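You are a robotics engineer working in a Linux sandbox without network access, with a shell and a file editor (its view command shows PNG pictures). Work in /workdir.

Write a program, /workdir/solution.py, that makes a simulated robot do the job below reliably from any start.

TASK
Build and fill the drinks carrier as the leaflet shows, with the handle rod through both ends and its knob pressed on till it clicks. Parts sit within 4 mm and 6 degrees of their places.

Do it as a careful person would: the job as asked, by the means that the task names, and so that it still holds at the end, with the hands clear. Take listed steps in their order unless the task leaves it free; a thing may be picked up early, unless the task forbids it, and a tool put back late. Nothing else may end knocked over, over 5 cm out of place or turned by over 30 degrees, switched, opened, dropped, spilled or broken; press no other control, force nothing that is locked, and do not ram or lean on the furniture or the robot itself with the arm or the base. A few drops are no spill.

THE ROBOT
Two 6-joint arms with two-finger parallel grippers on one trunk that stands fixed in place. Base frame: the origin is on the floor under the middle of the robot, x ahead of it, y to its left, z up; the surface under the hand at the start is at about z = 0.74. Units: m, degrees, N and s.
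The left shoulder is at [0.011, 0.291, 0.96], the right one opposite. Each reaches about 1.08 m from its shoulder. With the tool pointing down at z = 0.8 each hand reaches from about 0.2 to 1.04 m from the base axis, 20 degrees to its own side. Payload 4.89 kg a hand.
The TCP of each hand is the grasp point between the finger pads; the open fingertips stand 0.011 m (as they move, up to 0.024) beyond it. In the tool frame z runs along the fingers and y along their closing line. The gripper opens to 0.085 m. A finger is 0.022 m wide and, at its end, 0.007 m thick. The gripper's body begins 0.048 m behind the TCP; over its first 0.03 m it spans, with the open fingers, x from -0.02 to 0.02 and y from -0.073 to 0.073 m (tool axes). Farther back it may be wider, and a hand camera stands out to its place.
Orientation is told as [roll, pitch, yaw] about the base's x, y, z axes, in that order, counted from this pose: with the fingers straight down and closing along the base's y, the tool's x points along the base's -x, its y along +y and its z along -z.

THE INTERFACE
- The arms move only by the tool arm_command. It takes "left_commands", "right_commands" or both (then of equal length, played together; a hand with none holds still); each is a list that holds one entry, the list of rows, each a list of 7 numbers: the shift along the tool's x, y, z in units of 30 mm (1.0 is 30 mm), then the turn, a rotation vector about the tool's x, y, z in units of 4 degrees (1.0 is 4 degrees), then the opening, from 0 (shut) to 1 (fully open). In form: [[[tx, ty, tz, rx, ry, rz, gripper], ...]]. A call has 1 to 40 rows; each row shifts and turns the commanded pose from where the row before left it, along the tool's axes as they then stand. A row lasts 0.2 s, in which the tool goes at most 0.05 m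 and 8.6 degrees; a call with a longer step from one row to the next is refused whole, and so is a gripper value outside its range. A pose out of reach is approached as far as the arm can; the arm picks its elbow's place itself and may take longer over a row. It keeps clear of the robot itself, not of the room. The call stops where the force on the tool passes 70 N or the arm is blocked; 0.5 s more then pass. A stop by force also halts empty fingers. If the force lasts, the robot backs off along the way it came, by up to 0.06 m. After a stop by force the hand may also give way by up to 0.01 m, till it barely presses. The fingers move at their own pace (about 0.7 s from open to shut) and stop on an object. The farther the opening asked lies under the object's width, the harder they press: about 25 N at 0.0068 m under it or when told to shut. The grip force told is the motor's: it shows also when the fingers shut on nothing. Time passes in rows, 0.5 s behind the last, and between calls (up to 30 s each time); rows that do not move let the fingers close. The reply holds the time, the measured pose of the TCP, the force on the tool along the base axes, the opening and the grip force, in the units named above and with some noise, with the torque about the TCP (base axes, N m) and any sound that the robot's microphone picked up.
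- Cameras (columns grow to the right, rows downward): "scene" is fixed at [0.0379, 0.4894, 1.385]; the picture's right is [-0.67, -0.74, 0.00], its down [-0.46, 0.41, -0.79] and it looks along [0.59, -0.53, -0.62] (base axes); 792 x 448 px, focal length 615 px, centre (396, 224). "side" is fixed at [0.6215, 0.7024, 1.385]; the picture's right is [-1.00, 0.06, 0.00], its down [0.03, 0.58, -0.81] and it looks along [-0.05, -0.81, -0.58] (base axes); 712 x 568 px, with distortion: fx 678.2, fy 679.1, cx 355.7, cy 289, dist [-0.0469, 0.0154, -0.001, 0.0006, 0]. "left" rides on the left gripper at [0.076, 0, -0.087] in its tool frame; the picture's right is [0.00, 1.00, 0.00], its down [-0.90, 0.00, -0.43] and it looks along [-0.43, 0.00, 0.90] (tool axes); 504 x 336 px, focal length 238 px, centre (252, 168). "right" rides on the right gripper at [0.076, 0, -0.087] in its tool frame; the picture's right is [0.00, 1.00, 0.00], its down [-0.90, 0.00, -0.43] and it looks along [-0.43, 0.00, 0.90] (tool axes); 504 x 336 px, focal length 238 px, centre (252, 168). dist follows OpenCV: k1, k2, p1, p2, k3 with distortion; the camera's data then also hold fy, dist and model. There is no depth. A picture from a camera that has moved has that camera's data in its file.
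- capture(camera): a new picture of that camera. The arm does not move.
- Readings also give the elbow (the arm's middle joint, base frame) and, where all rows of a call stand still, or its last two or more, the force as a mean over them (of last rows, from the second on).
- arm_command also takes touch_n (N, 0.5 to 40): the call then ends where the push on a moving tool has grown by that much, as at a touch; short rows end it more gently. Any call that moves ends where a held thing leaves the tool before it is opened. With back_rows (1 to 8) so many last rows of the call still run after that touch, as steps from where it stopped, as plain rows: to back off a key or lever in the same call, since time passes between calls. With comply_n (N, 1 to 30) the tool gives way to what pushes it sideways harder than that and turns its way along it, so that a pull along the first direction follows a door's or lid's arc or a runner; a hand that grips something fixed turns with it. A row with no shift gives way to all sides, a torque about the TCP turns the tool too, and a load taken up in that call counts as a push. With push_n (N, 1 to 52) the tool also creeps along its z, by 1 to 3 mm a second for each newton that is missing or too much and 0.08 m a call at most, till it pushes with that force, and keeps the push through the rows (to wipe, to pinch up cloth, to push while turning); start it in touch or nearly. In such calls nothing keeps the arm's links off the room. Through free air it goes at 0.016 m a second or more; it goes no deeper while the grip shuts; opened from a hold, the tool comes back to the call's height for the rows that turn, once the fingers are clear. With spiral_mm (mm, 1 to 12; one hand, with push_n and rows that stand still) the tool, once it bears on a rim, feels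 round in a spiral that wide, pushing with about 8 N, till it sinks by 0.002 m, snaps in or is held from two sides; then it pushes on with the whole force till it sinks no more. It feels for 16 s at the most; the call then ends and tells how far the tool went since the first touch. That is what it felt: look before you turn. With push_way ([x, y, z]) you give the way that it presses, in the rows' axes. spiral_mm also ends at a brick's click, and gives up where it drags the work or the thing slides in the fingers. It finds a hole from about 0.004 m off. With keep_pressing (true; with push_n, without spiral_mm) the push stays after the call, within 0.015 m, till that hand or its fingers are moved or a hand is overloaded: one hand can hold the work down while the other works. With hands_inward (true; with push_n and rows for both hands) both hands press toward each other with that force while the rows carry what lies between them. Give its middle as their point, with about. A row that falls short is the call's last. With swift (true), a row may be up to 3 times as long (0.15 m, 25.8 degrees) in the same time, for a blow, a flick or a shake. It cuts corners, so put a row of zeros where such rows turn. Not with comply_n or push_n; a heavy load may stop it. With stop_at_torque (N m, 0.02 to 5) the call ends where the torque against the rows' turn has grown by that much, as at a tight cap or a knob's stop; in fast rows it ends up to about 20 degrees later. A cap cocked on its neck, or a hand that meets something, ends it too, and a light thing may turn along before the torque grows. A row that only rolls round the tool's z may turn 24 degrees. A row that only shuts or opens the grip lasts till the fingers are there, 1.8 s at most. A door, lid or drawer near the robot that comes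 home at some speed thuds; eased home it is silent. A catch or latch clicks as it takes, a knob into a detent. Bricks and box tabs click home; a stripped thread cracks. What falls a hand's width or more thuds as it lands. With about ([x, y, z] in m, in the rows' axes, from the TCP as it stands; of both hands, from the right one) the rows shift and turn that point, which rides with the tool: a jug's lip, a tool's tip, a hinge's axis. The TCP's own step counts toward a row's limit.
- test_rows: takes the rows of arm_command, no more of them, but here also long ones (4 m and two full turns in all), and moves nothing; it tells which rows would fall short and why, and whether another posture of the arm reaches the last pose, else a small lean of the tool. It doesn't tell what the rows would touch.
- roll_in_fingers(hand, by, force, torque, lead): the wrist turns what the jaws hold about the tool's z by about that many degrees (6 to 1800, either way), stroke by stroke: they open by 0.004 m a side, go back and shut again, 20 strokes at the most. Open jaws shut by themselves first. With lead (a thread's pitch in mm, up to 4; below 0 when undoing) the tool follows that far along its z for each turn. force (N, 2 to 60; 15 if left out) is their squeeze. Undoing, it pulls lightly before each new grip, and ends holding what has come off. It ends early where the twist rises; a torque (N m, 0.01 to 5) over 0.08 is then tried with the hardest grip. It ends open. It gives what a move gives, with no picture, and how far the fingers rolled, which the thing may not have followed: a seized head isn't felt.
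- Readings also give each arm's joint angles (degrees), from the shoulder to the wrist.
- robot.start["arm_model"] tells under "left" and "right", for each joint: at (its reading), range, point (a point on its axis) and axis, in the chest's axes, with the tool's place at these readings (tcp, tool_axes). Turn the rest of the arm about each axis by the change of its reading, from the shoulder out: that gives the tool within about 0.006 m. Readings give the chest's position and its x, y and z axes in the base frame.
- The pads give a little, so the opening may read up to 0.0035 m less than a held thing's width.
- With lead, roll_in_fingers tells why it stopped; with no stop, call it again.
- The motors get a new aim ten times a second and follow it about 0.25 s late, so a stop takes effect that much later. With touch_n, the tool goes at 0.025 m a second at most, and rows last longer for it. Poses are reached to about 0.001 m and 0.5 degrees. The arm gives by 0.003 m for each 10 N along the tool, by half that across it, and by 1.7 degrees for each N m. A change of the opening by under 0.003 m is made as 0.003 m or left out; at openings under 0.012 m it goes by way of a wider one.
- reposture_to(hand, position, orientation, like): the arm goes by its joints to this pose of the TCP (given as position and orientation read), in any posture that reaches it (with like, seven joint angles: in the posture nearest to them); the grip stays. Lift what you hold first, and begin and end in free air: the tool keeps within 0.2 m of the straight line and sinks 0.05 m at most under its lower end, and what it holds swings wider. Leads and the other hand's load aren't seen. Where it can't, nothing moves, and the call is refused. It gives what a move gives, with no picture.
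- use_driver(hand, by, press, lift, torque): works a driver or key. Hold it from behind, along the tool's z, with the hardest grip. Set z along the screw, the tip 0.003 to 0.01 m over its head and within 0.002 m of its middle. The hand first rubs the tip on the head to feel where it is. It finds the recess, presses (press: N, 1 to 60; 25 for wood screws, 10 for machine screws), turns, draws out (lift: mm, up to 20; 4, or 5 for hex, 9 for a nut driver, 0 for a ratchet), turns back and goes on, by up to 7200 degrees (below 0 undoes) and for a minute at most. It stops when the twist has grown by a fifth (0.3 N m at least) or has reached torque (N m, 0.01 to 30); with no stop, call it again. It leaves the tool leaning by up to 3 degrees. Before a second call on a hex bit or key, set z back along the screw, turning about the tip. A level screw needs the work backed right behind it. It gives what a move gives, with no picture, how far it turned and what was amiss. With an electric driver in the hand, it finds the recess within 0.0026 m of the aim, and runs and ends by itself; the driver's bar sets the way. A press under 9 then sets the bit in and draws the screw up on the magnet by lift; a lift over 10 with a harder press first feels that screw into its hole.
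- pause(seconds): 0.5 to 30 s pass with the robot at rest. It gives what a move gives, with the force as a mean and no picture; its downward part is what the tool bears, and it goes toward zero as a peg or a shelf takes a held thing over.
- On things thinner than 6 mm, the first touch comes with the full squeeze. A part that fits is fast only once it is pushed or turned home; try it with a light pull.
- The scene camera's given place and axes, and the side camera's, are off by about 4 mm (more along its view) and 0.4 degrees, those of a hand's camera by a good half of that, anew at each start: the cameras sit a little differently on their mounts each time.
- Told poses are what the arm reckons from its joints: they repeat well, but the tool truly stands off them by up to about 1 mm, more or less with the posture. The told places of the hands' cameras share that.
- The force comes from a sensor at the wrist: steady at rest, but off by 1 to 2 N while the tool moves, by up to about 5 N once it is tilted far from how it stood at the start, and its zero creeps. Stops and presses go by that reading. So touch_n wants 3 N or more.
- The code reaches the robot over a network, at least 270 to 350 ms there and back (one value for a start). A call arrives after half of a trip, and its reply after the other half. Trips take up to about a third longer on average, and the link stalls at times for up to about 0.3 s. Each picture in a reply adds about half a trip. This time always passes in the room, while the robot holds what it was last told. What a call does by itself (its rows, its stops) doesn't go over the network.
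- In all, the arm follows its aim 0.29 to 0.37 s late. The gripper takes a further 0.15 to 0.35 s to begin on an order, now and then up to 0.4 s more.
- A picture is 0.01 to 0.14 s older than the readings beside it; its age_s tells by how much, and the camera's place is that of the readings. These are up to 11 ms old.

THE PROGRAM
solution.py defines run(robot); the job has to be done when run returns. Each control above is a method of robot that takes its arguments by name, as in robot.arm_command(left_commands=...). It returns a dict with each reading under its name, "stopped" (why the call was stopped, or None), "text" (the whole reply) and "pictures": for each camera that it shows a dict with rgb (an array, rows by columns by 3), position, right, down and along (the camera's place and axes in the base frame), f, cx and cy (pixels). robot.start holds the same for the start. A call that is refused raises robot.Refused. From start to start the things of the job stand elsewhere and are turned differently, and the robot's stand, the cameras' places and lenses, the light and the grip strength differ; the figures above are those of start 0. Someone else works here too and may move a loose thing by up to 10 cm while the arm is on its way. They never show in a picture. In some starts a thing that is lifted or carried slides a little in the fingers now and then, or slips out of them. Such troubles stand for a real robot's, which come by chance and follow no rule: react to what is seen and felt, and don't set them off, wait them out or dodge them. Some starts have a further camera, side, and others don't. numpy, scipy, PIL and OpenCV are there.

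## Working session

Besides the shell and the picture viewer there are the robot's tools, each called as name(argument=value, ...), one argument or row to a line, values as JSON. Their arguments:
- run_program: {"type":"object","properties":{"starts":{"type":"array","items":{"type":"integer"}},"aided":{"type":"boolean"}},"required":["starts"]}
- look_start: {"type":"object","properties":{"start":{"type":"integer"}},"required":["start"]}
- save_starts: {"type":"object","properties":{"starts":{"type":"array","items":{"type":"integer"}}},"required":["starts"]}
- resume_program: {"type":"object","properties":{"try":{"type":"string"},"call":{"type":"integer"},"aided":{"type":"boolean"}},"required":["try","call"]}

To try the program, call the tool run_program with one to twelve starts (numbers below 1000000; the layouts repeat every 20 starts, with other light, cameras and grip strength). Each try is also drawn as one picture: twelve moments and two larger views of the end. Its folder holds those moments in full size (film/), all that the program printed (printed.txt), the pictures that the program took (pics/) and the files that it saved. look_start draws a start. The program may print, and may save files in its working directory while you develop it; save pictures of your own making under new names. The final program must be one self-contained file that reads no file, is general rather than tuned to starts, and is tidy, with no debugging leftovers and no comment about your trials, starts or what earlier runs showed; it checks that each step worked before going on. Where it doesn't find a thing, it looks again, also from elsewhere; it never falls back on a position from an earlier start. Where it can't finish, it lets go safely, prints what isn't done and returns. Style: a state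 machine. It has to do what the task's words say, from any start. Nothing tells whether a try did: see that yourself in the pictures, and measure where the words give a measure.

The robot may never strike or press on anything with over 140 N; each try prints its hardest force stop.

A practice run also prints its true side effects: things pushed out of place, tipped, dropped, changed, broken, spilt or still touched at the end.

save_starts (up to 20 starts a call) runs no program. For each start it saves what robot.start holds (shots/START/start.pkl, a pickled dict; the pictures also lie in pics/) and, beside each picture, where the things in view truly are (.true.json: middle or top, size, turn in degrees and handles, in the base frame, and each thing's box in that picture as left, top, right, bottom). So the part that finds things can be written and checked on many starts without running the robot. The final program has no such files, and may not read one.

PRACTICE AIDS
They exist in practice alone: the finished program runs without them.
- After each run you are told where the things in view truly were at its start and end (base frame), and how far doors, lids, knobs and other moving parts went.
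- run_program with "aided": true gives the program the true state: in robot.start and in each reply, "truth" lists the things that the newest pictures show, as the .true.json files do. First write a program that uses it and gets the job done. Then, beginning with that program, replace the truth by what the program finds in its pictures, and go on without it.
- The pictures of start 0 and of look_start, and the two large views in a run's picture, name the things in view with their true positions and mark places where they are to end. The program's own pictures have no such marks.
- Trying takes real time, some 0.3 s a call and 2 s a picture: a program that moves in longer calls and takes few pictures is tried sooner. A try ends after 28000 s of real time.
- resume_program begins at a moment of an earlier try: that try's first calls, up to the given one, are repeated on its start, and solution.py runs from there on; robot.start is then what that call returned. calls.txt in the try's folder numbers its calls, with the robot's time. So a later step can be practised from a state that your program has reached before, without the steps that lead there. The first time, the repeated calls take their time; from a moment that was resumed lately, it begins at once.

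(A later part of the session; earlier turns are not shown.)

```bash
cd /workdir/dev; cat p5_cell.py p6_job.py
```

```text
# ---------------------------------------------------------------- moving and looking

OVERHEAD = TABLE + 0.185
ARM_ROOM = 0.035
HELD = slack(7, 0.5, 7, 0.5, 8, 0.5)
SURE = 0.0005
RESTS = (0.42, 0.48, 1.12, 0), (0.33, 0.6, 1.15, 30), (0.2, 0.68, 1.15, 60), (0.5, 0.6, 1.3, 0)


def pruned(start, way):
    """The way without its pauses, but for one at each corner."""
    stops = [start] + [at for last, at in zip([start] + way, way) if np.abs(at - last).max() > 1e-6]
    kept = []
    for before, at, after in zip(stops, stops[1:], stops[2:] + stops[-1:]):
        kept += [at] * (1 if unit((at - before)[:3, 3]) @ unit((after - at)[:3, 3]) > 0.9 else 2)
    return kept or [start]


class Trouble(Exception):
    """A step did not work; the message tells why."""


class Workcell:
    """The two arms among the bodies."""

    def __init__(self, robot, bodies):
        self.robot, self.bodies = robot, bodies
        self.arms = [Arm(name, robot.start) for name in ("left", "right")]
        self.heard, self.far_side = "", 0.9

    def other(self, arm):
        return self.arms[arm is self.arms[0]]

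    def known(self, *but):
        return [b for b in self.bodies if b.pose is not None and b not in but]

    def skin(self, arm, tool, gap, ignore=()):
        points = hand_shape(round(1000 * gap)).skin
        if arm.held and arm.held not in ignore:
            points = np.vstack([points, apply(arm.grip, arm.held.shape.skin)])
        return apply(tool, points)

    def clearance(self, arm, tool, gap, ignore=()):
        """How far the arm, with its hand and load, stays from the table and the bodies; -1 out of reach."""
        _, _, links, reaches = arm.posture(tool)
        if not reaches:
            return -1.0
        skin, spheres = self.skin(arm, tool, gap, ignore), link_points(links[:3])
        if spheres[:, 0].max() > self.far_side or np.abs(spheres[:, 1]).max() > 0.76:
            return -1.0
        points, radii = np.vstack([skin, spheres[:, :3]]), np.append(np.zeros(len(skin)), spheres[:, 3] + 0.01)
        return min((points[:, 2] - radii).min() - TABLE,
                   *(b.shape.clearance(apply(inverse(b.pose), points), radii) for b in self.known(arm.held, *ignore)))

    def spacing(self, arm, tool, beside=None, hands=True):
        """How far the arm stays from the other one, whose tool stands where it is or at `beside`."""
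        other = self.other(arm)
        tools = {arm: tool, other: other.pose if beside is None else beside}
        spheres = {a: link_points(a.posture(t)[2]) for a, t in tools.items()}
        a, b = spheres.values()
        gaps = [(np.linalg.norm(a[:, None, :3] - b[:, :3], axis=2) - a[:, None, 3] - b[:, 3]).min()]
        for one, two in ((arm, other), (other, arm)):
            skin = self.skin(one, tools[one], one.gap)[::3] if hands else np.zeros((0, 3))
            points, radii = np.vstack([skin, spheres[one][:, :3]]), np.append(np.zeros(len(skin)), spheres[one][:, 3])
            gaps.append(hand_shape(round(1000 * two.gap)).clearance(apply(inverse(tools[two]), points), radii))
        return min(gaps)

    def play(self, ways, **options):
        """Runs arms along their ways, which are lists of poses. Returns why the robot stopped, or None."""
        count, stopped = max(map(len, ways.values())), None
        for first in range(0, count, 40):
            piece = {arm: (way + way[-1:] * count)[first:min(first + 40, count)] for arm, way in ways.items()}
            reply = self.robot.arm_command(**{f"{a.name}_commands": [a.rows(way)] for a, way in piece.items()}, **options)
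            stopped = reply["stopped"]
            self.heard += reply["text"]
            for arm in self.arms:
                arm.read(reply)
            for arm, way in piece.items():
                arm.aim = arm.pose if stopped else way[-1]
            for arm in self.arms:
                if arm.held and arm.gap < 0.0015:
                    lost, arm.held = arm.held, None
                    raise Trouble(f"the {lost.name} slipped out of the fingers")
            if stopped:
                break
        return stopped

    def glide(self, ways):
        """A move through free air."""
        stopped = self.play({arm: way + way[-1:] for arm, way in ways.items()})
        for arm, way in ways.items():
            distance, angle = apart(arm.pose, way[-1])
            if distance > 0.0015 or angle > 0.7:
                arm.aim = arm.pose
            if stopped or distance > 0.012 or angle > 3:
                raise Trouble(f"the {arm.name} arm fell short ({stopped})")

    def move(self, arm, goal, step=0.02):
        self.glide({arm: arm.line(arm.aim, goal, step)})

    def settle(self, arm, goal):
        """Goes to a near goal and takes out what the readings show it to be missed by."""
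        self.move(arm, goal, 0.012)
        for _ in range(2):
            distance, angle = apart(arm.pose, goal)
            if distance > 0.0005 or angle > 0.25:
                arm.aim = arm.pose
                self.glide({arm: [goal]})

    def feel(self, arm, goal, step=0.0015, force=4):
        """Goes slowly toward the goal till the tool touches something. Returns why it stopped, or None."""
        return self.play({arm: arm.line(arm.aim, goal, step, 3)}, touch_n=force)

    def fingers(self, arm, opening):
        if opening != arm.opening:
            arm.opening = opening
            self.play({arm: [arm.aim]})

    def route(self, arm, goal, alone=False):
        """A clear way up, across above everything loose, and down to the goal; None if there is none."""
        step = 0.03 if arm.held else 0.045
        room = min(0.02, self.spacing(arm, arm.aim) - 0.003)

        def leg(a, b, least):
            way = arm.line(a, b, step)
            if all(self.clearance(arm, at, arm.gap) > least and (alone or self.spacing(arm, at) > room) for at in way[::-1]):
                return way + way[-1:]

        def tops(at):
            rise = OVERHEAD - self.skin(arm, at, arm.gap)[:, 2].min()
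            first = withdrawn(at, np.clip(rise, 0, 0.05))
            return first, [shifted(first, Z * (max(0, rise - 0.05) + more)) for more in (0, 0.05, 0.11)]

        (off, starts), (on, ends) = tops(arm.aim), tops(goal)
        leave, arrive = leg(arm.aim, off, -0.5), leg(on, goal, 0.001)
        if not leave or not arrive:
            return None
        ups = [(at, way) for at in starts if (way := leg(off, at, -0.5))]
        downs = [(at, way) for at in ends if (way := leg(at, on, 0.002))]
        pairs = sorted(itertools.product(ups, downs), key=lambda pair: len(pair[0][1]) + len(pair[1][1]))
        for (start, up), (end, down) in pairs:
            if across := leg(start, end, 0.014):
                return pruned(arm.aim, leave + up + across + down + arrive)
        for (start, up), (end, down) in pairs[:1]:
            for x, y, z, like in itertools.product((0.45, 0.33, 0.58), (0.3, 0.5, 0.1), (1.12, 1.27), (start, end)):
                via = pose((x, y * arm.side, z), like[:3, :3])
                if (to := leg(start, via, 0.014)) and (fro := leg(via, end, 0.014)):
                    return pruned(arm.aim, leave + up + to + fro + down + arrive)
        return None

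    def travel(self, arm, goal):
        way = self.route(arm, goal)
        if way is None and (wanted := self.route(arm, goal, alone=True)):
            self.make_room(arm, wanted)
            way = self.route(arm, goal)
        if way is None:
            raise Trouble(f"there is no clear way for the {arm.name} arm")
        self.glide({arm: way})

    def rests(self, arm):
        """Places out of the way, the nearest first."""
        return [tool_pose((x, y * arm.side, z), yaw * arm.side) for x, y, z, yaw in RESTS]

    def make_room(self, arm, tools):
        """Takes the other arm aside if it is in the way of these tool poses."""
        other = self.other(arm)
        for least in (ARM_ROOM, 0.022):
            for rest in [other.pose] + self.rests(other):
                if all(self.spacing(arm, tool, rest) > least for tool in tools):
                    if apart(rest, other.pose)[0] < 0.001:
                        return
                    if way := self.route(other, rest):
                        return self.glide({other: way})
        raise Trouble(f"the {other.name} arm cannot get out of the way")

    def snap(self, arm):
        return View(self.robot.capture(camera=arm.name)["pictures"][arm.name], arm, self.arms)

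    def observe(self, arm, body, spread, axes, views=(), besides=(None,), count=1):
        """Adds pictures from the free places that tell most about the body's pose, clear of the other tool at `besides`."""
        other, others = self.other(arm), self.known(body)
        marks = apply(inverse(axes) @ body.pose, body.shape.bounds)
        moves = np.vstack([np.hstack([np.eye(3), np.cross(mark, np.eye(3))]) for mark in marks])

        def information(sight):
            points, _, normals = sight.edges_of(body.shape, body.pose, others)
            rows = leverage(axes, points, sight.pulls(points, normals))
            return rows.T @ rows

        def doubt(tool):
            gain = information(Sight(arm, {arm: tool, other: other.pose}))
            return np.sqrt(np.trace(moves @ np.linalg.inv(gathered + gain) @ moves.T) / 2)

        def free(tool):
            return (arm.posture(tool)[3] and self.skin(arm, tool, arm.gap)[:, 2].min() > TABLE + 0.13
                    and all(self.spacing(arm, tool, beside) > ARM_ROOM + 0.01 for beside in besides)
                    and self.clearance(arm, tool, arm.gap) > 0.03)

        views, middle = list(views), apply(body.pose, body.shape.bounds.mean(0))
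        gathered = np.diag(1 / spread ** 2) + sum(map(information, views))
        if count == 1 and free(arm.pose) and doubt(arm.pose) < SURE:
            return views + [self.snap(arm)]
        options = [looking_at(middle, distance, yaw, pitch, 0.2) for distance in (0.22, 0.29, 0.38)
                   for yaw in range(-180, 180, 30) for pitch in (-55, -40, -20, 0, 20, 40, 58)]
        options = list(filter(free, options))
        for _ in range(count):
            options.sort(key=lambda tool: -doubt(tool) * (1 + apart(arm.aim, tool)[1] / 400))
            while options:
                way = self.route(arm, options.pop())
                if way and self.in_reach(arm, way):
                    self.glide({arm: way})
                    views.append(self.snap(arm))
                    gathered = gathered + information(views[-1])
                    break
        return views

    def in_reach(self, arm, way):
        """Asks the robot whether it would follow this way."""
        some = way[::-1][::len(way) // 40 + 1][::-1]
        return "every row is in reach" in self.robot.test_rows(**{f"{arm.name}_commands": [arm.rows(some)]})["text"]


# ---------------------------------------------------------------- the parts, their grips and their places

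Grip = collections.namedtuple("Grip", "tool width opening cost")
Stop = collections.namedtuple("Stop", "back yaw look")
SEATED = Stop(0, 0, False)
KNOB_ON_ROD = pose(SHAFT * Z, turn(X, 180))


class Part(Body):
    """A thing to be built in.

    turns: the poses in which it looks the same. holds: the grips that can seat it; rescues: further grips, for
    when it has fallen. seats: its possible poses in the carrier. stops: its way in, told as distances back from
    the seat along `way`.
    """

    def __init__(self, name, shape, colour, turns, holds, rescues, seats, way, stops):
        super().__init__(name, shape, colour)
        self.turns, self.holds, self.rescues = turns, holds, rescues
        self.seats, self.way, self.stops = seats, way, stops
        self.seat = self.home = None
        self.tries = 0

    def before(self, seat, stop):
        return seat @ pose(-stop.back * self.way, turn(Z, stop.yaw))


def rolls(step):
    return [spin(Z, angle) for angle in range(0, 360, step)]


def across(along, above, yaw, pitch=0):
    """A tool pose that meets a part's z axis from the side."""
    return spin(Y, -90) @ tool_pose((along, 0, above), yaw, pitch)


def divider(name, half, slot_side, yaw, holds, stops):
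    """holds: the tool's offset along the plate, its height and its pitch, the best first."""
    faces = DIVIDER_THICKNESS, 0.016
    holds = [Grip(tool_pose((-offset, 0, height), 0, pitch), *faces, 0.15 * i) for i, (offset, height, pitch) in enumerate(holds)]
    rescues = [Grip(spin(X, 90) @ tool_pose((x, 0, 0.0167 + 0.00012 * abs(pitch)), yaw, pitch), DIVIDER_HEIGHT, 0.069, 0.02 * abs(pitch))
               for x in (-0.05, -0.035, -0.02, 0.02, 0.035, 0.05) for yaw in (0, 180) for pitch in (0, -20, 20)]
    rescues += [Grip(spin(Y, side) @ tool_pose((x, 0, top), yaw, pitch), *faces, 0)
                for side, top, xs in ((0, 0.032, (-0.045, 0.045)), (180, 0.032, (-0.04, 0.04)), (90, half, (0,)), (-90, half, (0,)))
                for x in xs for yaw in (0, 180) for pitch in (-40, 0, 40)]
    return Part(name, divider_shape(half, slot_side), "wood", rolls(180), holds, rescues,
                [upright(0, 0, FLOOR + DIVIDER_HEIGHT / 2, yaw)], -Z, stops)


def bottle(name, colour, diagonal):
    holds = [Grip(tool_pose((0, 0, BOTTLE_HEIGHT + 0.0015)), 2 * CAP_RADIUS, 0.046, 0)]
    rescues = [Grip(across(along, above, yaw, pitch), 2 * BOTTLE_RADIUS, 0.066, 0.01 * abs(pitch) + 20 * above)
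               for along in (0.025, 0.05) for above in (0.002, 0.012) for yaw in (0, 180) for pitch in (0, -25, 25)]
    return Part(name, bottle_shape(), colour, rolls(30), holds, rescues,
                [pose(k * CELL * [1, diagonal, 0] + FLOOR * Z) for k in (-1, 1)], -Z,
                [Stop(0.18, 0, True), Stop(0.08, 0, True), Stop(0.012, 0, True)])


def rod_seats(offset):
    return [lying(-k * HALF_LENGTH, 0, HOLE_HEIGHT - 0.0005, 90 - 90 * k) @ offset for k in (-1, 1)]


def rod():
    holds = [Grip(across(-0.014, above, yaw, pitch), 2 * KNOB_RADIUS, 0.042, 0.001 * yaw + 30 * above + 0.005 * abs(pitch))
             for above in (0.006, 0.0125) for yaw in (0, 180) for pitch in (0, -18, 18)]
    rescues = [Grip(across(along, 0.0175, yaw, pitch), 0.016, 0.03, 0.01 * abs(pitch))
               for along in (0.045, 0.08, 0.12) for yaw in (0, 180) for pitch in (0, -25, 25)]
    return Part("handle rod", rod_shape(), "wood", rolls(15), holds, rescues, rod_seats(np.eye(4)), Z,
                [Stop(SHAFT + PEG + 0.02, 0, True), Stop(0.034, 0, True)])


def knob():
    sides = 2 * KNOB_RADIUS, 0.042
    holds = [Grip(across(-0.0125, 0.019, yaw), *sides, 0.002 * yaw) for yaw in (0, 180)]
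    rescues = [Grip(pose(-KNOB / 2 * Z) @ spin(X, end) @ tool_pose((0, 0, 0.018)), *sides, 0) for end in (0, 180)]
    return Part("end knob", knob_shape(), "wood", rolls(15), holds, rescues, rod_seats(KNOB_ON_ROD), Z,
                [Stop(PEG + 0.015, 0, True), Stop(0.006, 0, False)])


# ---------------------------------------------------------------- planning

Pick = collections.namedtuple("Pick", "arm grip")


class Planner(Workcell):
    """Knows the things of the job, and chooses arms, grips and seats for the parts."""

    def __init__(self, robot):
        self.carrier = Body("carrier", carrier_shape())
        self.leaflet = Body("leaflet", leaflet_shape(), "print")
        self.handle_board = Body("handle board", board_shape((-0.055, 0.05), 0.009, 0.028))
        self.knob_board = Body("knob board", board_shape((0.03,), 0.015, 0.025))
        self.short = divider("short divider", 0.064, 1, 90,
                             [(0, 0.02, 0), (0, 0.035, 0), (0.025, 0.03, 0), (-0.025, 0.03, 0), (0.025, 0.035, 20)],
                             [Stop(0.18, 0, True), Stop(0.06, 0, True)])
        self.long = divider("long divider", 0.07, -1, 0,
                            [(0.036, 0.035, 20), (0.042, 0.035, 12), (0.041, 0.035, 26), (0.027, 0.035, 0)],
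                            [Stop(0.18, 20, True), Stop(0.074, 20, True), Stop(0.07, 0, False)])
        self.bottles = [bottle("zobo bottle", "red", 1) for _ in "ab"] + [bottle("kunu bottle", "yellow", -1) for _ in "ab"]
        self.rod, self.knob = rod(), knob()
        self.parts = [self.short, self.long, *self.bottles, self.rod, self.knob]
        trunk = Body("trunk", trunk_shape())
        trunk.pose = np.eye(4)
        super().__init__(robot, [trunk, self.carrier, self.leaflet, self.handle_board, self.knob_board, *self.parts])

    def free_seats(self, part):
        if part is self.knob:
            return [self.rod.seat @ KNOB_ON_ROD]
        taken = [p.seat[:3, 3] for p in self.parts if p.seat is not None and p.name == part.name]
        return [s for s in part.seats if all(np.linalg.norm(s[:3, 3] - t) > 0.02 for t in taken)]

    def awkwardness(self, arm, tool):
        lean = np.degrees(np.arccos(np.clip(-tool[2, 2], -1, 1)))
        twisted = abs(arm.posture(tool)[1]) if lean < 64 else 180
        if twisted > 165:
            return np.inf
        return 0.003 * lean + 0.0005 * twisted + 0.01 * max(0, twisted - 140) + 0.5 * (0.6 - arm.side * tool[1, 3])

    def tightness(self, arm, tools, gaps, part):
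        """A cost that grows as the hand comes near to things at these tool poses."""
        room = FAR
        for tool, gap in itertools.product(tools, gaps):
            room = min(room, self.clearance(arm, tool, gap, [part]))
            if room <= 0:
                return np.inf
        if not any(all(self.spacing(arm, tool, rest) > 0.025 for tool in tools) for rest in self.rests(self.other(arm))):
            return np.inf
        return max(0, 1 - room / 0.007)

    def pick_cost(self, arm, part, grip):
        tool = part.pose @ grip.tool
        tools = [withdrawn(tool, up) for up in (0, 0.015, 0.03, 0.05)]
        tools += [shifted(tools[-1], Z * up) for up in np.linspace(0.03, max(0.03, OVERHEAD + 0.02 - tool[2, 3]), 3)]
        return self.tightness(arm, tools, (grip.opening, grip.width), part)

    def seating(self, arm, part, grip):
        """The cost and the pose in the carrier of the best seat for a part held like this."""
        seats = [seat @ t for seat in self.free_seats(part) for t in part.turns]
        least, best = np.inf, None
        for cost, k in sorted((self.awkwardness(arm, self.carrier.pose @ seat @ grip.tool), k) for k, seat in enumerate(seats)):
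            if cost >= least:
                break
            tools = [part.before(self.carrier.pose @ seats[k], stop) @ grip.tool for stop in [SEATED] + part.stops]
            cost += self.tightness(arm, tools, (grip.opening, grip.width), part)
            if part is self.knob and cost < least:
                cost += self.backing(self.other(arm), tools)[0]
            if cost < least:
                least, best = cost, seats[k]
        return least, best

    def backing(self, arm, beside):
        """The cost and the tool pose for shut fingers behind the rod's head, with the other tool at `beside`."""
        rod_pose = self.carrier.pose @ self.rod.seat
        tools = [rod_pose @ roll @ across(-HEAD - 0.011, 0.01, yaw) for roll in rolls(15) for yaw in (0, 180)]
        for cost, tool in sorted(((self.awkwardness(arm, tool), tool) for tool in tools), key=lambda c: c[0]):
            ends = tool, shifted(tool, -0.025 * rod_pose[:3, 2])
            if cost < np.inf and all(self.clearance(arm, end, 0, [self.rod]) > 0.006 for end in ends) \
                    and min(self.spacing(arm, end, b) for end in ends for b in beside) > ARM_ROOM + 0.01:
                return cost, tool
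        return np.inf, None

    def best_picks(self, part, arms, grips, later):
        """The picks that are possible, cheapest first; later(arm, i) is what grips[i] costs from there on."""
        later = functools.cache(later)
        queue = [(grip.cost + self.awkwardness(arm, part.pose @ t @ grip.tool), 0, k, i, j)
                 for k, arm in enumerate(arms) for i, grip in enumerate(grips) for j, t in enumerate(part.turns)]
        queue = sorted(entry for entry in queue if entry[0] < np.inf)
        while queue:
            cost, stage, k, i, j = queue.pop(0)
            grip = grips[i]._replace(tool=part.turns[j] @ grips[i].tool)
            if stage == 2:
                yield Pick(arms[k], grip)
                continue
            cost += later(arms[k], i) if stage else self.pick_cost(arms[k], part, grip)
            if cost < np.inf:
                bisect.insort(queue, (cost, stage + 1, k, i, j))

    def plan_pick(self, part, arms):
        """A pick that can seat the part or, failing that, one from which the other hand can take it over."""
        direct = self.best_picks(part, arms, part.holds, lambda arm, i: self.seating(arm, part, part.holds[i])[0])
        relayed = (pick for pick in self.best_picks(part, arms, part.holds + part.rescues, lambda arm, i: 0)
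                   if self.plan_meeting(part, pick))
        pick = next(itertools.chain(direct, relayed), None)
        if pick is None:
            raise Trouble(f"no grip suits the {part.name}")
        return pick

    def plan_meeting(self, part, given):
        """The other hand's pick, and the pose of the part in the air, for a hand-over; None if there is none."""
        giver, taker = given.arm, self.other(given.arm)
        for hold in sorted(part.holds, key=lambda grip: grip.cost):
            grips = [hold._replace(tool=t @ hold.tool) for t in part.turns]
            grips = [g for g in grips if -0.45 < g.tool[:3, 2] @ given.grip.tool[:3, 2] < 0.55 and hands_clear(given.grip, g)]
            if not grips or self.seating(taker, part, hold)[1] is None:
                continue
            options = []
            for grip, share in itertools.product(grips, (0.5, 0.38, 0.62)):
                level = Rotation.align_vectors([-Z], [unit(share * grip.tool[:3, 2] + (1 - share) * given.grip.tool[:3, 2])])[0]
                for x, yaw in itertools.product((0.42, 0.5, 0.58), range(0, 360, 20)):
                    at = pose((x, 0, 1.04), turn(Z, yaw) @ level.as_matrix())
                    cost = self.awkwardness(giver, at @ given.grip.tool) + self.awkwardness(taker, at @ grip.tool)
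                    options.append((cost + (at @ given.grip.tool)[1, 2] * giver.side + (at @ grip.tool)[1, 2] * taker.side, at, grip))
            for cost, at, grip in sorted(options, key=lambda option: option[0])[:80]:
                ours, theirs = ([at @ g.tool @ pose(-back * Z) for back in (0, 0.09)] for g in (given.grip, grip))
                if cost < np.inf and all(self.clearance(arm, tool, FULL_GAP, [part]) > 0.02
                                         for arm, tools in ((giver, ours), (taker, theirs)) for tool in tools) \
                        and all(self.spacing(giver, a, b, hands=False) > ARM_ROOM for a in ours for b in theirs):
                    return Pick(taker, grip), at
        return None


def hands_clear(first, second):
    """Whether a hand can come in along its axis to one grip while another keeps, opens and leaves the other."""
    for one, two in ((first, second), (second, first)):
        still = hand_shape(round(1000 * one.width))
        for back, gap in ((0, two.width), (0, two.opening), (0.02, two.opening), (0.04, two.opening)):
            between = inverse(one.tool) @ two.tool @ pose(-back * Z)
            if still.clearance(apply(between, hand_shape(round(1000 * gap)).skin)) < 0.002:
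                return False
    return True
```

```bash
cd /workdir/dev; cat p7_states.py dbg.py fake.py f20.sh base.py off.py ev.sh resume.py
```

```text
# ---------------------------------------------------------------- the job

class Job(Planner):
    """The state machine: each state does one step, checks it and returns the next state."""

    def __init__(self, robot):
        super().__init__(robot)
        self.part = self.arm = self.hold = self.seat = None
        self.stage = self.troubles = 0
        self.calibrated = False

    # -------- finding things

    def find(self, body, views, rests, places, least=0.45, spread=STANDING):
        fits = [fit(body, guess, views, self.known(body), spread) for guess in search(body, views, rests, places)]
        taken = [b.pose[:3, 3] for b in self.known(body) if b.name == body.name]
        fits = [f for f in fits if f.support > least and all(np.linalg.norm(f.pose[:3, 3] - p) > 0.03 for p in taken)]
        if not fits:
            raise Trouble(f"the {body.name} is not to be seen")
        body.pose = max(fits, key=lambda f: f.support * f.count ** 0.25).pose

    def refit(self, body, views, spread=STANDING, axes=None, least=0.5):
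        """Takes the body's pose from the views, if they show it about where it was."""
        found = track(body, body.pose, views, self.known(body), spread, axes)
        if found.support < least or found.count < 20:
            raise Trouble(f"the {body.name} is not where it was")
        body.pose = found.pose

    def refit_carrier(self, views):
        self.refit(self.carrier, views)
        for part in self.parts:
            if part.seat is not None:
                part.pose = self.carrier.pose @ part.seat

    def refit_held(self, views):
        self.refit(self.part, views, HELD, self.arm.pose)
        self.arm.grip = inverse(self.arm.pose) @ self.part.pose
        self.hold = self.hold._replace(tool=inverse(self.arm.grip))

    # -------- the held part and its way in

    def aim_for(self, stop):
        return self.part.before(self.carrier.pose @ self.seat, stop) @ self.hold.tool

    def shortfall(self):
        return -apply(inverse(self.carrier.pose @ self.seat), self.part.pose[:3, 3]) @ self.part.way

    def take(self, pick):
        """Shuts the fingers on the part, and checks that they hold it."""
        arm, grip = pick
        self.fingers(arm, 0)
        if not -0.004 < arm.gap - grip.width < 0.0025:
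            raise Trouble(f"the fingers missed the {self.part.name}")
        self.arm, self.hold = pick
        arm.held, arm.grip = self.part, inverse(grip.tool)

    # -------- states

    def survey(self):
        views = []
        for x, y, pitch in ((0.52, 0.22, 25), (0.45, 0.2, -5)):
            for arm in self.arms:
                self.fingers(arm, FULL_GAP)
                self.travel(arm, tool_pose((x, y * arm.side, 1.2), 0, pitch))
            views += [self.snap(arm) for arm in self.arms]
        level = [upright(0, 0, TABLE, yaw) for yaw in range(-30, 31, 3)]
        self.find(self.handle_board, views, level, grid((0.5, 0.25), 0.22, 0.24, 0.008))
        self.find(self.knob_board, views, level, grid((0.5, -0.25), 0.22, 0.24, 0.008))
        self.find(self.carrier, views, [upright(0, 0, TABLE, yaw) for yaw in range(0, 180, 6)], grid((0.5, 0), 0.22, 0.25, 0.008))
        self.find(self.leaflet, views, level, grid((0.7, 0.15), 0.2, 0.35, 0.008))
        self.far_side = self.leaflet.pose[0, 3] + 0.2
        homes = {self.short: self.knob_board.pose @ upright(0.11, 0, BOARD_TOP + DIVIDER_HEIGHT / 2, 90),
                 self.long: self.handle_board.pose @ upright(0.11, 0, BOARD_TOP + DIVIDER_HEIGHT / 2, 90),
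                 self.rod: self.handle_board.pose @ lying(-0.1, 0.078, 0.031, -90),
                 self.knob: self.knob_board.pose @ lying(-0.1, 0.041, 0.031, 90)}
        for part in self.parts:
            part.pose = homes.get(part) if part.seat is None else self.carrier.pose @ part.seat
        for part in self.bottles:
            if part.seat is None:
                self.find(part, views, [pose((0, 0, TABLE + BOARD_TOP))], grid((0.5, 0), 0.3, 0.58, 0.005))
        return self.choose if self.calibrated else self.calibrate

    def calibrate(self):
        """Each hand looks at the carrier from around it, to learn how its camera sits and how the arms differ."""
        middle = apply(self.carrier.pose, 0.085 * Z)
        for arm in self.arms:
            tools = [looking_at(middle, distance, yaw * arm.side, pitch, 0.15)
                     for yaw, pitch, distance in ((-110, 20, 0.26), (-20, -8, 0.27), (70, 20, 0.26), (0, 12, 0.34))]
            self.make_room(arm, tools)
            views = []
            for tool in tools:
                way = self.route(arm, tool)
                if way and self.in_reach(arm, way):
                    self.glide({arm: way})
                    views.append(self.snap(arm))
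            others = self.known(self.carrier)
            found = fit(self.carrier, self.carrier.pose, views, others, slide=14, calibrate=[arm])
            found = fit(self.carrier, found.pose, views, others, slack(10, 10, 1, 0.1, 0.1, 5), slide=0, calibrate=[arm])
            if found.support < 0.65 or len(views) < 3:
                raise Trouble("the cameras could not be matched with the carrier")
            if arm is self.arms[0]:
                self.carrier.pose = shifted(found.pose, Z * (TABLE - found.pose[2, 3]))
            offset = (self.carrier.pose - found.pose)[:3, 3]
            if np.linalg.norm(offset) > 0.005:
                raise Trouble("the two hands see the carrier in different places")
            arm.camera_offset += offset
            arm.tool_offset += offset + np.mean([(v.told - v.tool @ CAMERA)[:3, 3] for v in views], axis=0)
            arm.aim = arm.pose
        self.calibrated = True
        return self.choose

    def choose(self):
        self.part = next((part for part in self.parts if part.seat is None), None)
        return self.fetch if self.part else self.finish

    def fetch(self):
        part = self.part
        arm, grip = self.plan_pick(part, self.arms)
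        tool = part.pose @ grip.tool
        above = shifted(withdrawn(tool, 0.05), Z * max(0.03, OVERHEAD - 0.02 - tool[2, 3]))
        self.fingers(arm, FULL_GAP)
        self.make_room(arm, [tool, above])
        self.travel(arm, above)
        views = [self.snap(arm)]
        self.refit(part, views)
        pick = _, grip = self.plan_pick(part, [arm])
        self.fingers(arm, grip.opening)
        self.travel(arm, withdrawn(part.pose @ grip.tool, 0.04))
        self.refit(part, views + [self.snap(arm)])
        tool = part.pose @ grip.tool
        self.settle(arm, withdrawn(tool, 0.035))
        if self.feel(arm, tool, 0.003):
            raise Trouble(f"the fingers met something at the {part.name}")
        self.take(pick)
        self.move(arm, withdrawn(tool, 0.04), 0.008)
        return self.carry

    def hand_over(self):
        part, giver, given = self.part, self.arm, self.hold
        meeting = self.plan_meeting(part, Pick(giver, given))
        if meeting is None:
            raise Trouble(f"the {part.name} is held so that it can be neither seated nor handed over")
        (taker, grip), at = meeting
        self.travel(giver, at @ given.tool)
        self.fingers(taker, FULL_GAP)
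        self.travel(taker, at @ grip.tool @ pose(-0.09 * Z))
        self.refit_held([self.snap(giver), self.snap(taker)])
        self.fingers(taker, grip.opening)
        self.settle(taker, part.pose @ grip.tool @ pose(-0.045 * Z))
        if self.feel(taker, part.pose @ grip.tool, 0.003):
            raise Trouble(f"the fingers met something while taking over the {part.name}")
        self.take(Pick(taker, grip))
        giver.held = None
        self.fingers(giver, given.opening)
        self.move(giver, giver.aim @ pose(-0.09 * Z), 0.01)
        self.fingers(giver, FULL_GAP)
        return self.carry

    def carry(self):
        self.seat = self.seating(self.arm, self.part, self.hold)[1]
        if self.seat is None:
            return self.hand_over
        tools = [self.aim_for(stop) for stop in self.part.stops + [SEATED]]
        self.make_room(self.arm, tools)
        self.travel(self.arm, tools[0])
        self.stage = 0
        return self.align

    def look(self):
        """Sees, with both hands' cameras, where the carrier stands and how the part sits in the fingers."""
        part, arm = self.part, self.arm
        besides = [arm.pose, self.aim_for(part.stops[0]), self.aim_for(SEATED)]
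        views = self.observe(self.other(arm), part, HELD, arm.pose, [self.snap(arm)], besides)
        self.refit_carrier(views)
        self.refit_held(views)

    def align(self):
        part, arm = self.part, self.arm
        stop = part.stops[self.stage]
        for _ in range(3):
            if stop.look:
                self.look()
            self.make_room(arm, [self.aim_for(s) for s in part.stops + [SEATED]])
            miss = discrepancy(part, part.pose, self.aim_for(stop) @ arm.grip)
            self.settle(arm, self.aim_for(stop))
            if miss < 0.004:
                break
        if stop is not part.stops[-1]:
            return self.advance
        return self.back_rod if part is self.knob else self.insert

    def advance(self):
        if self.feel(self.arm, self.aim_for(self.part.stops[self.stage + 1]), 0.004):
            return self.retreat
        self.stage += 1
        return self.align

    def insert(self):
        part = self.part
        self.feel(self.arm, self.aim_for(Stop(0 if part is self.rod else -0.002, 0, False)), 0.002)
        return self.release if self.shortfall() < (0.003 if part is self.rod else 0.02) else self.retreat

    def retreat(self):
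        """The part met something: goes back to the last stop with a look."""
        part, arm = self.part, self.arm
        print(f"the {part.name} stuck {1000 * self.shortfall():.0f} mm short of its seat")
        part.tries += 1
        if part.tries > 3:
            return None
        self.move(arm, self.aim_for(part.stops[self.stage]), 0.004)
        while not part.stops[self.stage].look:
            self.stage -= 1
            self.move(arm, self.aim_for(part.stops[self.stage]), 0.004)
        return self.align

    def back_rod(self):
        arm = self.other(self.arm)
        tool = self.backing(arm, [self.arm.pose, self.aim_for(SEATED)])[1]
        if tool is None:
            raise Trouble("no hand can get behind the rod")
        self.fingers(arm, 0)
        away = shifted(tool, -0.015 * self.rod.pose[:3, 2])
        self.travel(arm, away)
        self.settle(arm, away)
        self.feel(arm, tool, 0.001)
        return self.press

    def press(self):
        arm = self.arm
        backer, axis = self.other(arm), self.rod.pose[:3, 2]
        self.feel(arm, self.aim_for(SEATED), 0.001)
        self.heard = ""
        for _ in range(16):
            if "snap" in self.heard or arm.force @ axis > 35:
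                break
            self.play({arm: [shifted(arm.aim, -0.001 * axis)] * 3, backer: [shifted(backer.aim, 0.0005 * axis)] * 3})
        self.play({a: [shifted(a.pose, k * 0.001 * axis)] * 2 for a, k in ((arm, 1), (backer, -1))})
        self.move(backer, shifted(backer.aim, -0.015 * axis))
        return self.release

    def release(self):
        part, arm = self.part, self.arm
        arm.held = None
        self.fingers(arm, self.hold.opening)
        self.move(arm, shifted(arm.pose, Z * max(0.08, OVERHEAD + 0.04 - arm.pose[2, 3])), 0.015)
        self.fingers(arm, FULL_GAP)
        part.seat = self.seat
        views = [self.snap(arm)]
        self.refit_carrier(views)
        self.refit(part, views, slack(2, 2, 1, 1, 1, 2))
        return self.choose

    def recover(self):
        self.troubles += 1
        if self.troubles > 2 or any(arm.held for arm in self.arms):
            return None
        for arm in self.arms:
            if arm.pose[2, 3] < 1:
                self.fingers(arm, max(arm.gap, self.hold.opening if self.hold else 0))
                self.move(arm, shifted(arm.pose, Z * (1 - arm.pose[2, 3])))
        return self.survey

    def finish(self):
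        for arm in sorted(self.arms, key=lambda a: -a.pose[2, 3]):
            self.travel(arm, self.rests(arm)[0])
        return None


def run(robot):
    job = Job(robot)
    state = job.survey
    while state:
        try:
            state = state()
        except Trouble as trouble:
            print(trouble)
            state = None if state == job.recover else job.recover


# ================================================================ DEBUG (development only)
import pickle, time, os, sys
np.set_printoptions(precision=1, suppress=True, linewidth=200)
_RESUME = None
_D = dict(n=0, calls=0, truth=None, fit=None, t=0, last={}, k=0, states={})
def _mm(v): return np.round(np.asarray(v) * 1000, 1)
_LOG = open('log.txt', 'w', buffering=1)
_print = print
def print(*a): _print(*a); _log('PRINT', *a)
def _log(*a): _print(f"[{_D['calls']} {_D['t']:.0f}s]", *a, file=_LOG)
class _Robot:
    def __init__(s, r): s.r = r; s.start = r.start; s.Refused = r.Refused; s.seen(r.start)
    def seen(s, reply):
        if reply.get('truth'):
            _D['truth'] = reply['truth']
            for t in reply['truth']:
                old = _D['last'].setdefault(t['name'], [])
                key = (*t['centre'], t['tilt'])
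                if old and not any(np.abs(np.subtract(o, key)[:3]).max() < .0015 and abs(o[3] - key[3]) < 2 for o in old):
                    _log('      truth', t['name'], t['centre'], 'yaw', t['yaw'], 'tilt', t['tilt']); old.append(key)
                elif not old: old.append(key)
    def __getattr__(s, name):
        f = getattr(s.r, name)
        def call(**k):
            reply = f(**k); _D['calls'] += 1; _D['t'] = reply.get('time', _D['t']); s.seen(reply)
            if name == 'test_rows' and 'every row is in reach' not in reply['text']: _log('TEST', reply['text'][:300])
            if name == 'arm_command':
                h = 'left' if 'left_commands' in k else 'right'
                extra = [l for l in reply['text'].splitlines() if not l.startswith(('left_', 'right_', 'time', 'chest')) and 'joints allow' not in l]
                if reply['stopped'] or extra:
                    _log('  move', h, {a: b for a, b in k.items() if 'commands' not in a}, 'F', reply[h + '_ft_force'], 'gap', reply[h + '_finger_gap'], ' | '.join(extra).split('; the commanded')[0][:260])
            return reply
        return call
def _vdump(v):
    return dict(rgb=cv2.imencode('.png', v.rgb)[1], told=v.told, arm=v.arm.name, mount=v.arm.mount, focal=v.arm.focal, centre=v.arm.centre, tool=v.tool, tools=v._tools)
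def _vinit(self, picture, arm, arms, _f=View.__init__):
    _f(self, picture, arm, arms); self._tools = {a.name: (a.pose, a.gap) for a in arms}
View.__init__ = _vinit
def _report(job, body, guess, f, views, spread, axes):
    name, shape, others = body.name, body.shape, job.known(body)
    d = difference(guess, f.pose); txt = ''; t = None
    ts = [t for t in (_D['truth'] or []) if t['name'].endswith(name)]
    if ts:
        c = apply(f.pose, shape.bounds.mean(0)); t = min(ts, key=lambda t: np.linalg.norm(c - t['centre']))
        txt = f"err {_mm(c - t['centre'])} tilt {np.degrees(np.arccos(min(1, f.pose[2, 2]))):.1f}/{t['tilt']}"
    _log(f"  fit#{_D['k']} {name} {len(views)}v {f.support:.2f}/{f.count} moved {_mm(d[:3])} {np.degrees(d[3:])}", txt)
    pickle.dump(dict(i=job.bodies.index(body), guess=guess, found=f.pose, views=[_vdump(v) for v in views], spread=spread, axes=axes, truth=t,
                     poses=[b.pose for b in job.bodies]), open(f"f{_D['k']:03d}.pkl", 'wb')); _D['k'] += 1
def _track(body, guess, views, others, spread=STANDING, axes=None, _f=track):
    f = _f(body, guess, views, others, spread, axes); _report(_D['job'], body, guess, f, views, spread, axes); return f
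track = _track
def _wrap(cls, name, before=None, after=None):
    f = getattr(cls, name)
    def g(self, *a, **k):
        if before: before(self, *a, **k)
        r = None
        try:
            r = f(self, *a, **k); return r
        finally:
            if after: after(self, r, *a, **k)
    g.__name__ = name
    setattr(cls, name, g)
def _plan(s, r, part, *a):
    if r:
        t = part.pose @ r.grip.tool
        _log('  plan', r.arm.name, 'grasp', _mm(r.grip.tool[:3, 3]), np.degrees(r.arm.lean_and_yaw(t)), 'room', _mm(s.clearance(r.arm, t, r.grip.opening, [part])))
_wrap(Job, 'plan_pick', after=_plan)
def _noroute(s, r, arm, goal, alone=False):
    if r is None and sys._getframe(2).f_code.co_name != 'observe':
        up = lambda t: shifted(t, Z * (1.15 - t[2, 3])); stops = [arm.aim, up(arm.aim), up(goal), goal]; gap = max(arm.gap, arm.opening)
        _log('  noroute', arm.name, [[(int(1000 * s.spacing(arm, t)), int(1000 * s.clearance(arm, t, gap)), int(arm.posture(t)[1])) for t in arm.line(a, b, .08, 30)] for a, b in zip(stops, stops[1:])])
_wrap(Job, 'route', after=_noroute)
def _enc(j, v):
    if isinstance(v, Body): return ('B', j.bodies.index(v))
    if isinstance(v, Arm): return ('A', j.arms.index(v))
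    if isinstance(v, Grip): return ('P', [_enc(j, x) for x in v])
    return ('V', v)
def _dec(j, e): return j.bodies[e[1]] if e[0] == 'B' else j.arms[e[1]] if e[0] == 'A' else Grip(*[_dec(j, x) for x in e[1]]) if e[0] == 'P' else e[1]
def _state(j, n):
    _D['job'] = j
    if n not in ('choose', 'advance'): _log(n.upper(), j.part.name if j.part else '', j.stage if n == 'align' else '', f'cpu {time.process_time():.0f}')
    keep = lambda o, ks: {k: _enc(j, getattr(o, k)) for k in ks.split() if hasattr(o, k)}
    _D['states'].setdefault(_D['calls'], dict(state=n, job=keep(j, 'part arm hold seat stage calibrated far_side troubles'), bodies=[keep(b, 'pose seat tries home') for b in j.bodies],
                                              arms=[keep(a, 'mount tool_offset camera_offset held grip aim opening reading gap') for a in j.arms]))
    pickle.dump(_D['states'], open('states.pkl', 'wb'))
for _n in [n for n in 'survey calibrate choose fetch carry align advance insert retreat back_rod press release verify recover relocate hand_over inspect finish give_up'.split() if hasattr(Job, n)]:
    _wrap(Job, _n, before=lambda s, n=_n: _state(s, n))
_run = run
def run(robot):
    r = _Robot(robot)
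    if _RESUME:
        S = _RESUME_DATA; r.start = S['start']; _D['calls'] = _RESUME[1]
        def survey(j):
            for o, d in [(j, S['job'])] + list(zip(j.bodies, S['bodies'])) + list(zip(j.arms, S['arms'])):
                for k, e in d.items(): setattr(o, k, _dec(j, e))
            return getattr(j, _RESUME[2] or S['state'])
        Job.survey = survey
    st = {k: v for k, v in r.start.items() if k not in ('pictures', 'truth')}
    st['pictures'] = {k: {**p, 'rgb': np.zeros(p['rgb'].shape, np.uint8)} for k, p in r.start['pictures'].items()}
    pickle.dump(st, open('start.pkl', 'wb'))
    try: _run(r)
    except Exception:
        import traceback; _print('CRASH'); _log('PRINT CRASH', traceback.format_exc())
# kinematic stand-in: runs the job's motion planning with perfect vision
import sys,time; sys.path.insert(0,'/workdir/dev')
from t_plan import *
class Fake:
    def __init__(s,j,start): s.j=j; s.start=start; s.rows=0; s.calls=0; s.worst=1
    def capture(s,camera): return {'pictures':{camera:None}}
    def test_rows(s,**k): return {'text':'every row is in reach'}
    def arm_command(s,**k):
        out={'stopped':None,'text':'snap'}; s.calls+=1
        for a in s.j.arms:
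            T=a.reading; gap=a.gap
            rows=k.get(a.name+'_commands')
            if rows:
                T=shifted(a.aim,-a.tool_offset); s.rows+=len(rows[0])
                for r in rows[0]:
                    assert np.linalg.norm(r[:3])*.03<=.05 and np.linalg.norm(r[3:6])*4<=8.6 and 0<=r[6]<=1,r
                    T=T@twist(np.array(r[:6])*([.03]*3+[ROW_TURN]*3)); gap=r[6]*.085
                    if not a.posture(T)[3]: print('   OUT OF REACH',a.name,sys._getframe(3).f_code.co_name)
                if gap==0:
                    p=s.j.part; near=p is not None and p.pose is not None and True
                    gap=a.gap if a.held else s.width(a,T) if near else 0
            out.update({a.name+'_position':T[:3,3],a.name+'_orientation':Rotation.from_matrix(T[:3,:3]@DOWN).as_euler('xyz',True),a.name+'_finger_gap':gap,a.name+'_ft_force':[0,0,0]})
        return out
    def width(s,a,T):
        p=s.j.part; q=apply(inverse(T)@p.pose,p.shape.skin); q=q[(np.abs(q[:,0])<.011)&(q[:,2]<.0225)&(q[:,2]>-.015)&(np.abs(q[:,1])<.045)]
        fr=sys._getframe(4); w=fr.f_locals['grip'].width if fr.f_code.co_name=='take' else 0
        return w if len(q) else 0
def _snap(self,arm): return Sight(arm,{a:a.pose for a in self.arms})
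Workcell.snap=_snap
def track(body,guess,*a,**k): return Fit(guess,.9,100)
import base; base.track=base.fit=track
def play(s,prepare=None,first='calibrate',quiet=False):
    j=job_of(s); j.robot=Fake(j,j.robot.start); j.far_side=j.leaflet.pose[0,3]+.2; j.calibrated=True
    for a in j.arms: a.aim=a.reading=tool_pose((.45,.2*a.side,1.2),0,-5)
    if prepare: prepare(j)
    global View
    if first=='calibrate': first='choose'
    st=getattr(j,first); t0=time.process_time(); txt=''
    try:
        while st:
            n=st.__name__; st=st()
            if n=='fetch': txt+=f' {j.part.name[:4]}:{j.arm.name[0]}'
            if n=='hand_over': txt+=f'>{j.arm.name[0]}'
            if n=='release' and quiet: break
    except Trouble as e: txt+=f' TROUBLE in {n} {j.part and j.part.name}: {e}'
    return j,f'{txt} rows {j.robot.rows} calls {j.robot.calls} cpu {time.process_time()-t0:.0f}'
if __name__=='__main__':
    for s in map(int,sys.argv[1:]): print(s,play(s)[1],flush=True)
def why(j,arm,goal):
    up=lambda t: shifted(t,Z*max(0,1.1-t[2,3])); stops=[arm.aim,up(arm.aim),up(goal),goal]
    print(arm.name,arm.aim[:3,3],goal[:3,3],np.degrees(arm.lean_and_yaw(goal)),'other',j.other(arm).pose[:3,3],[[(int(1000*j.spacing(arm,t)),int(1000*j.clearance(arm,t,arm.gap)),int(arm.posture(t)[1])) for t in [a]+arm.line(a,b,.08,50)] for a,b in zip(stops,stops[1:])])
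#!/bin/bash
export OMP_NUM_THREADS=1 OPENBLAS_NUM_THREADS=1
(python ${1:-fake.py} 0 1 2 3 4 5 6 7 8 9 > ../tmp/f1.txt 2>&1 &  python ${1:-fake.py} 10 11 12 13 14 15 16 17 18 19 > ../tmp/f2.txt 2>&1; wait); cat ../tmp/f1.txt ../tmp/f2.txt | uniq | cut -c1-220
import sys,time,json; sys.path.insert(0,'/workdir/dev')
for _f in ('p1_geom','p2_models','p4_arm','p3_vision','p5_cell','p6_job','p7_states'): exec(compile(open(f'/workdir/dev/{_f}.py').read(),_f,'exec'))
from mont import *
np.set_printoptions(precision=3,suppress=True,linewidth=200)
def setup(s):
    S=load(f'00{5 if s<10 else 6}_start{s}'); st=pickle.load(open(f'/workdir/shots/{s}/start.pkl','rb'))
    arms={h:Arm(h,st) for h in('left','right')}; V=[]
    for x in S:
        for h in arms: arms[h].reading=x['tools'][h]
        V.append(View(pic(x),arms[x['cam']],list(arms.values())))
    T={}
    for x in S:
        for t in x['reply']['truth']: T.setdefault(t['name'],{})[tuple(t['centre'])]=t
    return arms,V,{k:list(v.values()) for k,v in T.items()}
def draw(v,items,others=(),scale=1.0,gamma=.75):
    im=cv2.resize((255*(v.rgb/255.)**gamma).astype(np.uint8),None,fx=scale,fy=scale,interpolation=cv2.INTER_CUBIC)
    for shape,at in items:
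        P,uv,n=v.edges_of(shape,at,others)
        if not len(P): continue
        off,w=v.match(uv,n,1.5)
        for p,ww,o in zip(uv,w,off): cv2.circle(im,tuple(np.round(((p+.5)*scale-.5)*16).astype(int).tolist()),12,(0,0,255) if ww>.2 and abs(o)<1 else (255,0,255),-1,cv2.LINE_AA,4)
    return im
import sys,time,json,glob,copy,os; sys.path.insert(0,'/workdir/dev')
for _f in ('p1_geom','p2_models','p4_arm','p3_vision','p5_cell','p6_job','p7_states'): exec(compile(open(f'/workdir/dev/{_f}.py').read(),_f,'exec'))
from mont import *
np.set_printoptions(precision=2,suppress=True,linewidth=200)
class R: pass
_J={}
def job(run):
    if run not in _J:
        r=R(); r.start=pickle.load(open(f'/workdir/runs/{run}/start.pkl','rb')); _J[run]=Job(r)
    return _J[run]
def mkview(j,d):
    arms={a.name:copy.copy(a) for a in j.arms}
    for n,(t,g) in d['tools'].items(): arms[n].reading=t; arms[n].tool_offset=np.zeros(3); arms[n].camera_offset=np.zeros(3); arms[n].gap=g
    a=arms[d['arm']]; a.mount=d['mount']; T=d['told']
    return View(dict(rgb=cv2.imdecode(d['rgb'],1),position=T[:3,3],right=T[:3,0],down=T[:3,1],along=T[:3,2]),a,list(arms.values()))
def case(run,k):
    j=job(run); d=pickle.load(open(f'/workdir/runs/{run}/f{k:03d}.pkl','rb'))
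    B=[copy.copy(b) for b in j.bodies]
    for b,p in zip(B,d['poses']): b.pose=p
    d['body']=B[d['i']]; d['others']=[b for b in B if b is not d['body'] and b.pose is not None]; d['V']=[mkview(j,v) for v in d['views']]; d['B']=B
    return d
def cases(pattern,name=''):
    for f in sorted(glob.glob(f'/workdir/runs/{pattern}/f*.pkl')):
        run,k=f.split('/')[-2],int(f[-7:-4])
        if name in job(run).bodies[pickle.load(open(f,'rb'))['i']].name: yield run,k,case(run,k)
def overlay(v,shape,at,others,size=420,dots=True):
    c=v.project(apply(at,shape.vertices)); lo,hi=c.min(0),c.max(0); m=np.clip((lo+hi)/2,0,v.arm.size); half=np.clip((hi-lo).max()/2+14,30,170); s=size/2/half
    M=np.array([[s,0,size/2-s*m[0]],[0,s,size/2-s*m[1]]])
    im=cv2.warpAffine((255*(v.rgb/255.)**.7).astype(np.uint8),M,(size,size),flags=cv2.INTER_CUBIC)
    P,uv,n=v.edges_of(shape,at,others)
    if len(P) and dots:
        off,w=v.match(uv,n,1.5)
        for p,ww,o in zip(uv,w,off): cv2.circle(im,tuple(np.round((M@[*p,1])*16).astype(int).tolist()),18,(0,60,255) if ww>.2 and abs(o)<1 else (255,0,255),-1,cv2.LINE_AA,4)
    return im
if __name__=='__main__':
    ims=[];L=[]; run=None
    for a in sys.argv[1:]:
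        if 'start' in a: run=a; continue
        raw=a.endswith('r'); d=case(run,int(a.rstrip('r')))
        for v in d['V']:
            ims.append(overlay(v,d['body'].shape,d['found'],d['others'],dots=not raw)); L.append(a)
    mont(ims,4 if len(ims)>6 else min(3,len(ims)) if len(ims)!=4 else 2,'/workdir/tmp/a.jpg',1.0 if len(ims)<7 else .9,L)
#!/bin/bash
# ev.sh RUNPREFIX: troubles and end of each try
for d in $(ls -d /workdir/runs/$1_* | sort -V); do echo "== $(basename $d) $(tail -1 $d/calls.txt)"; grep -h "PRINT\|heard\|noroute\|TEST\|left the tool" $d/log.txt | cut -c1-${2:-150}; done
# resume.py RUN CALL [state]: builds a solution.py that goes on from that call of that run
import sys,pickle,subprocess,zlib,base64
run,call=sys.argv[1],int(sys.argv[2]); subprocess.run(['/workdir/dev/build.sh'])
S=pickle.load(open(f'/workdir/runs/{run}/states.pkl','rb'))[call]; S['start']=pickle.load(open(f'/workdir/runs/{run}/start.pkl','rb'))
blob=base64.b64encode(zlib.compress(pickle.dumps(S))).decode()
s=open('/workdir/solution.py').read().replace('_RESUME = None',f'import zlib, base64\n_RESUME = {(run,call,sys.argv[3] if len(sys.argv)>3 else None)!r}\n_RESUME_DATA = pickle.loads(zlib.decompress(base64.b64decode("{blob}")))')
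open('/workdir/solution.py','w').write(s); print(S['state'])
```

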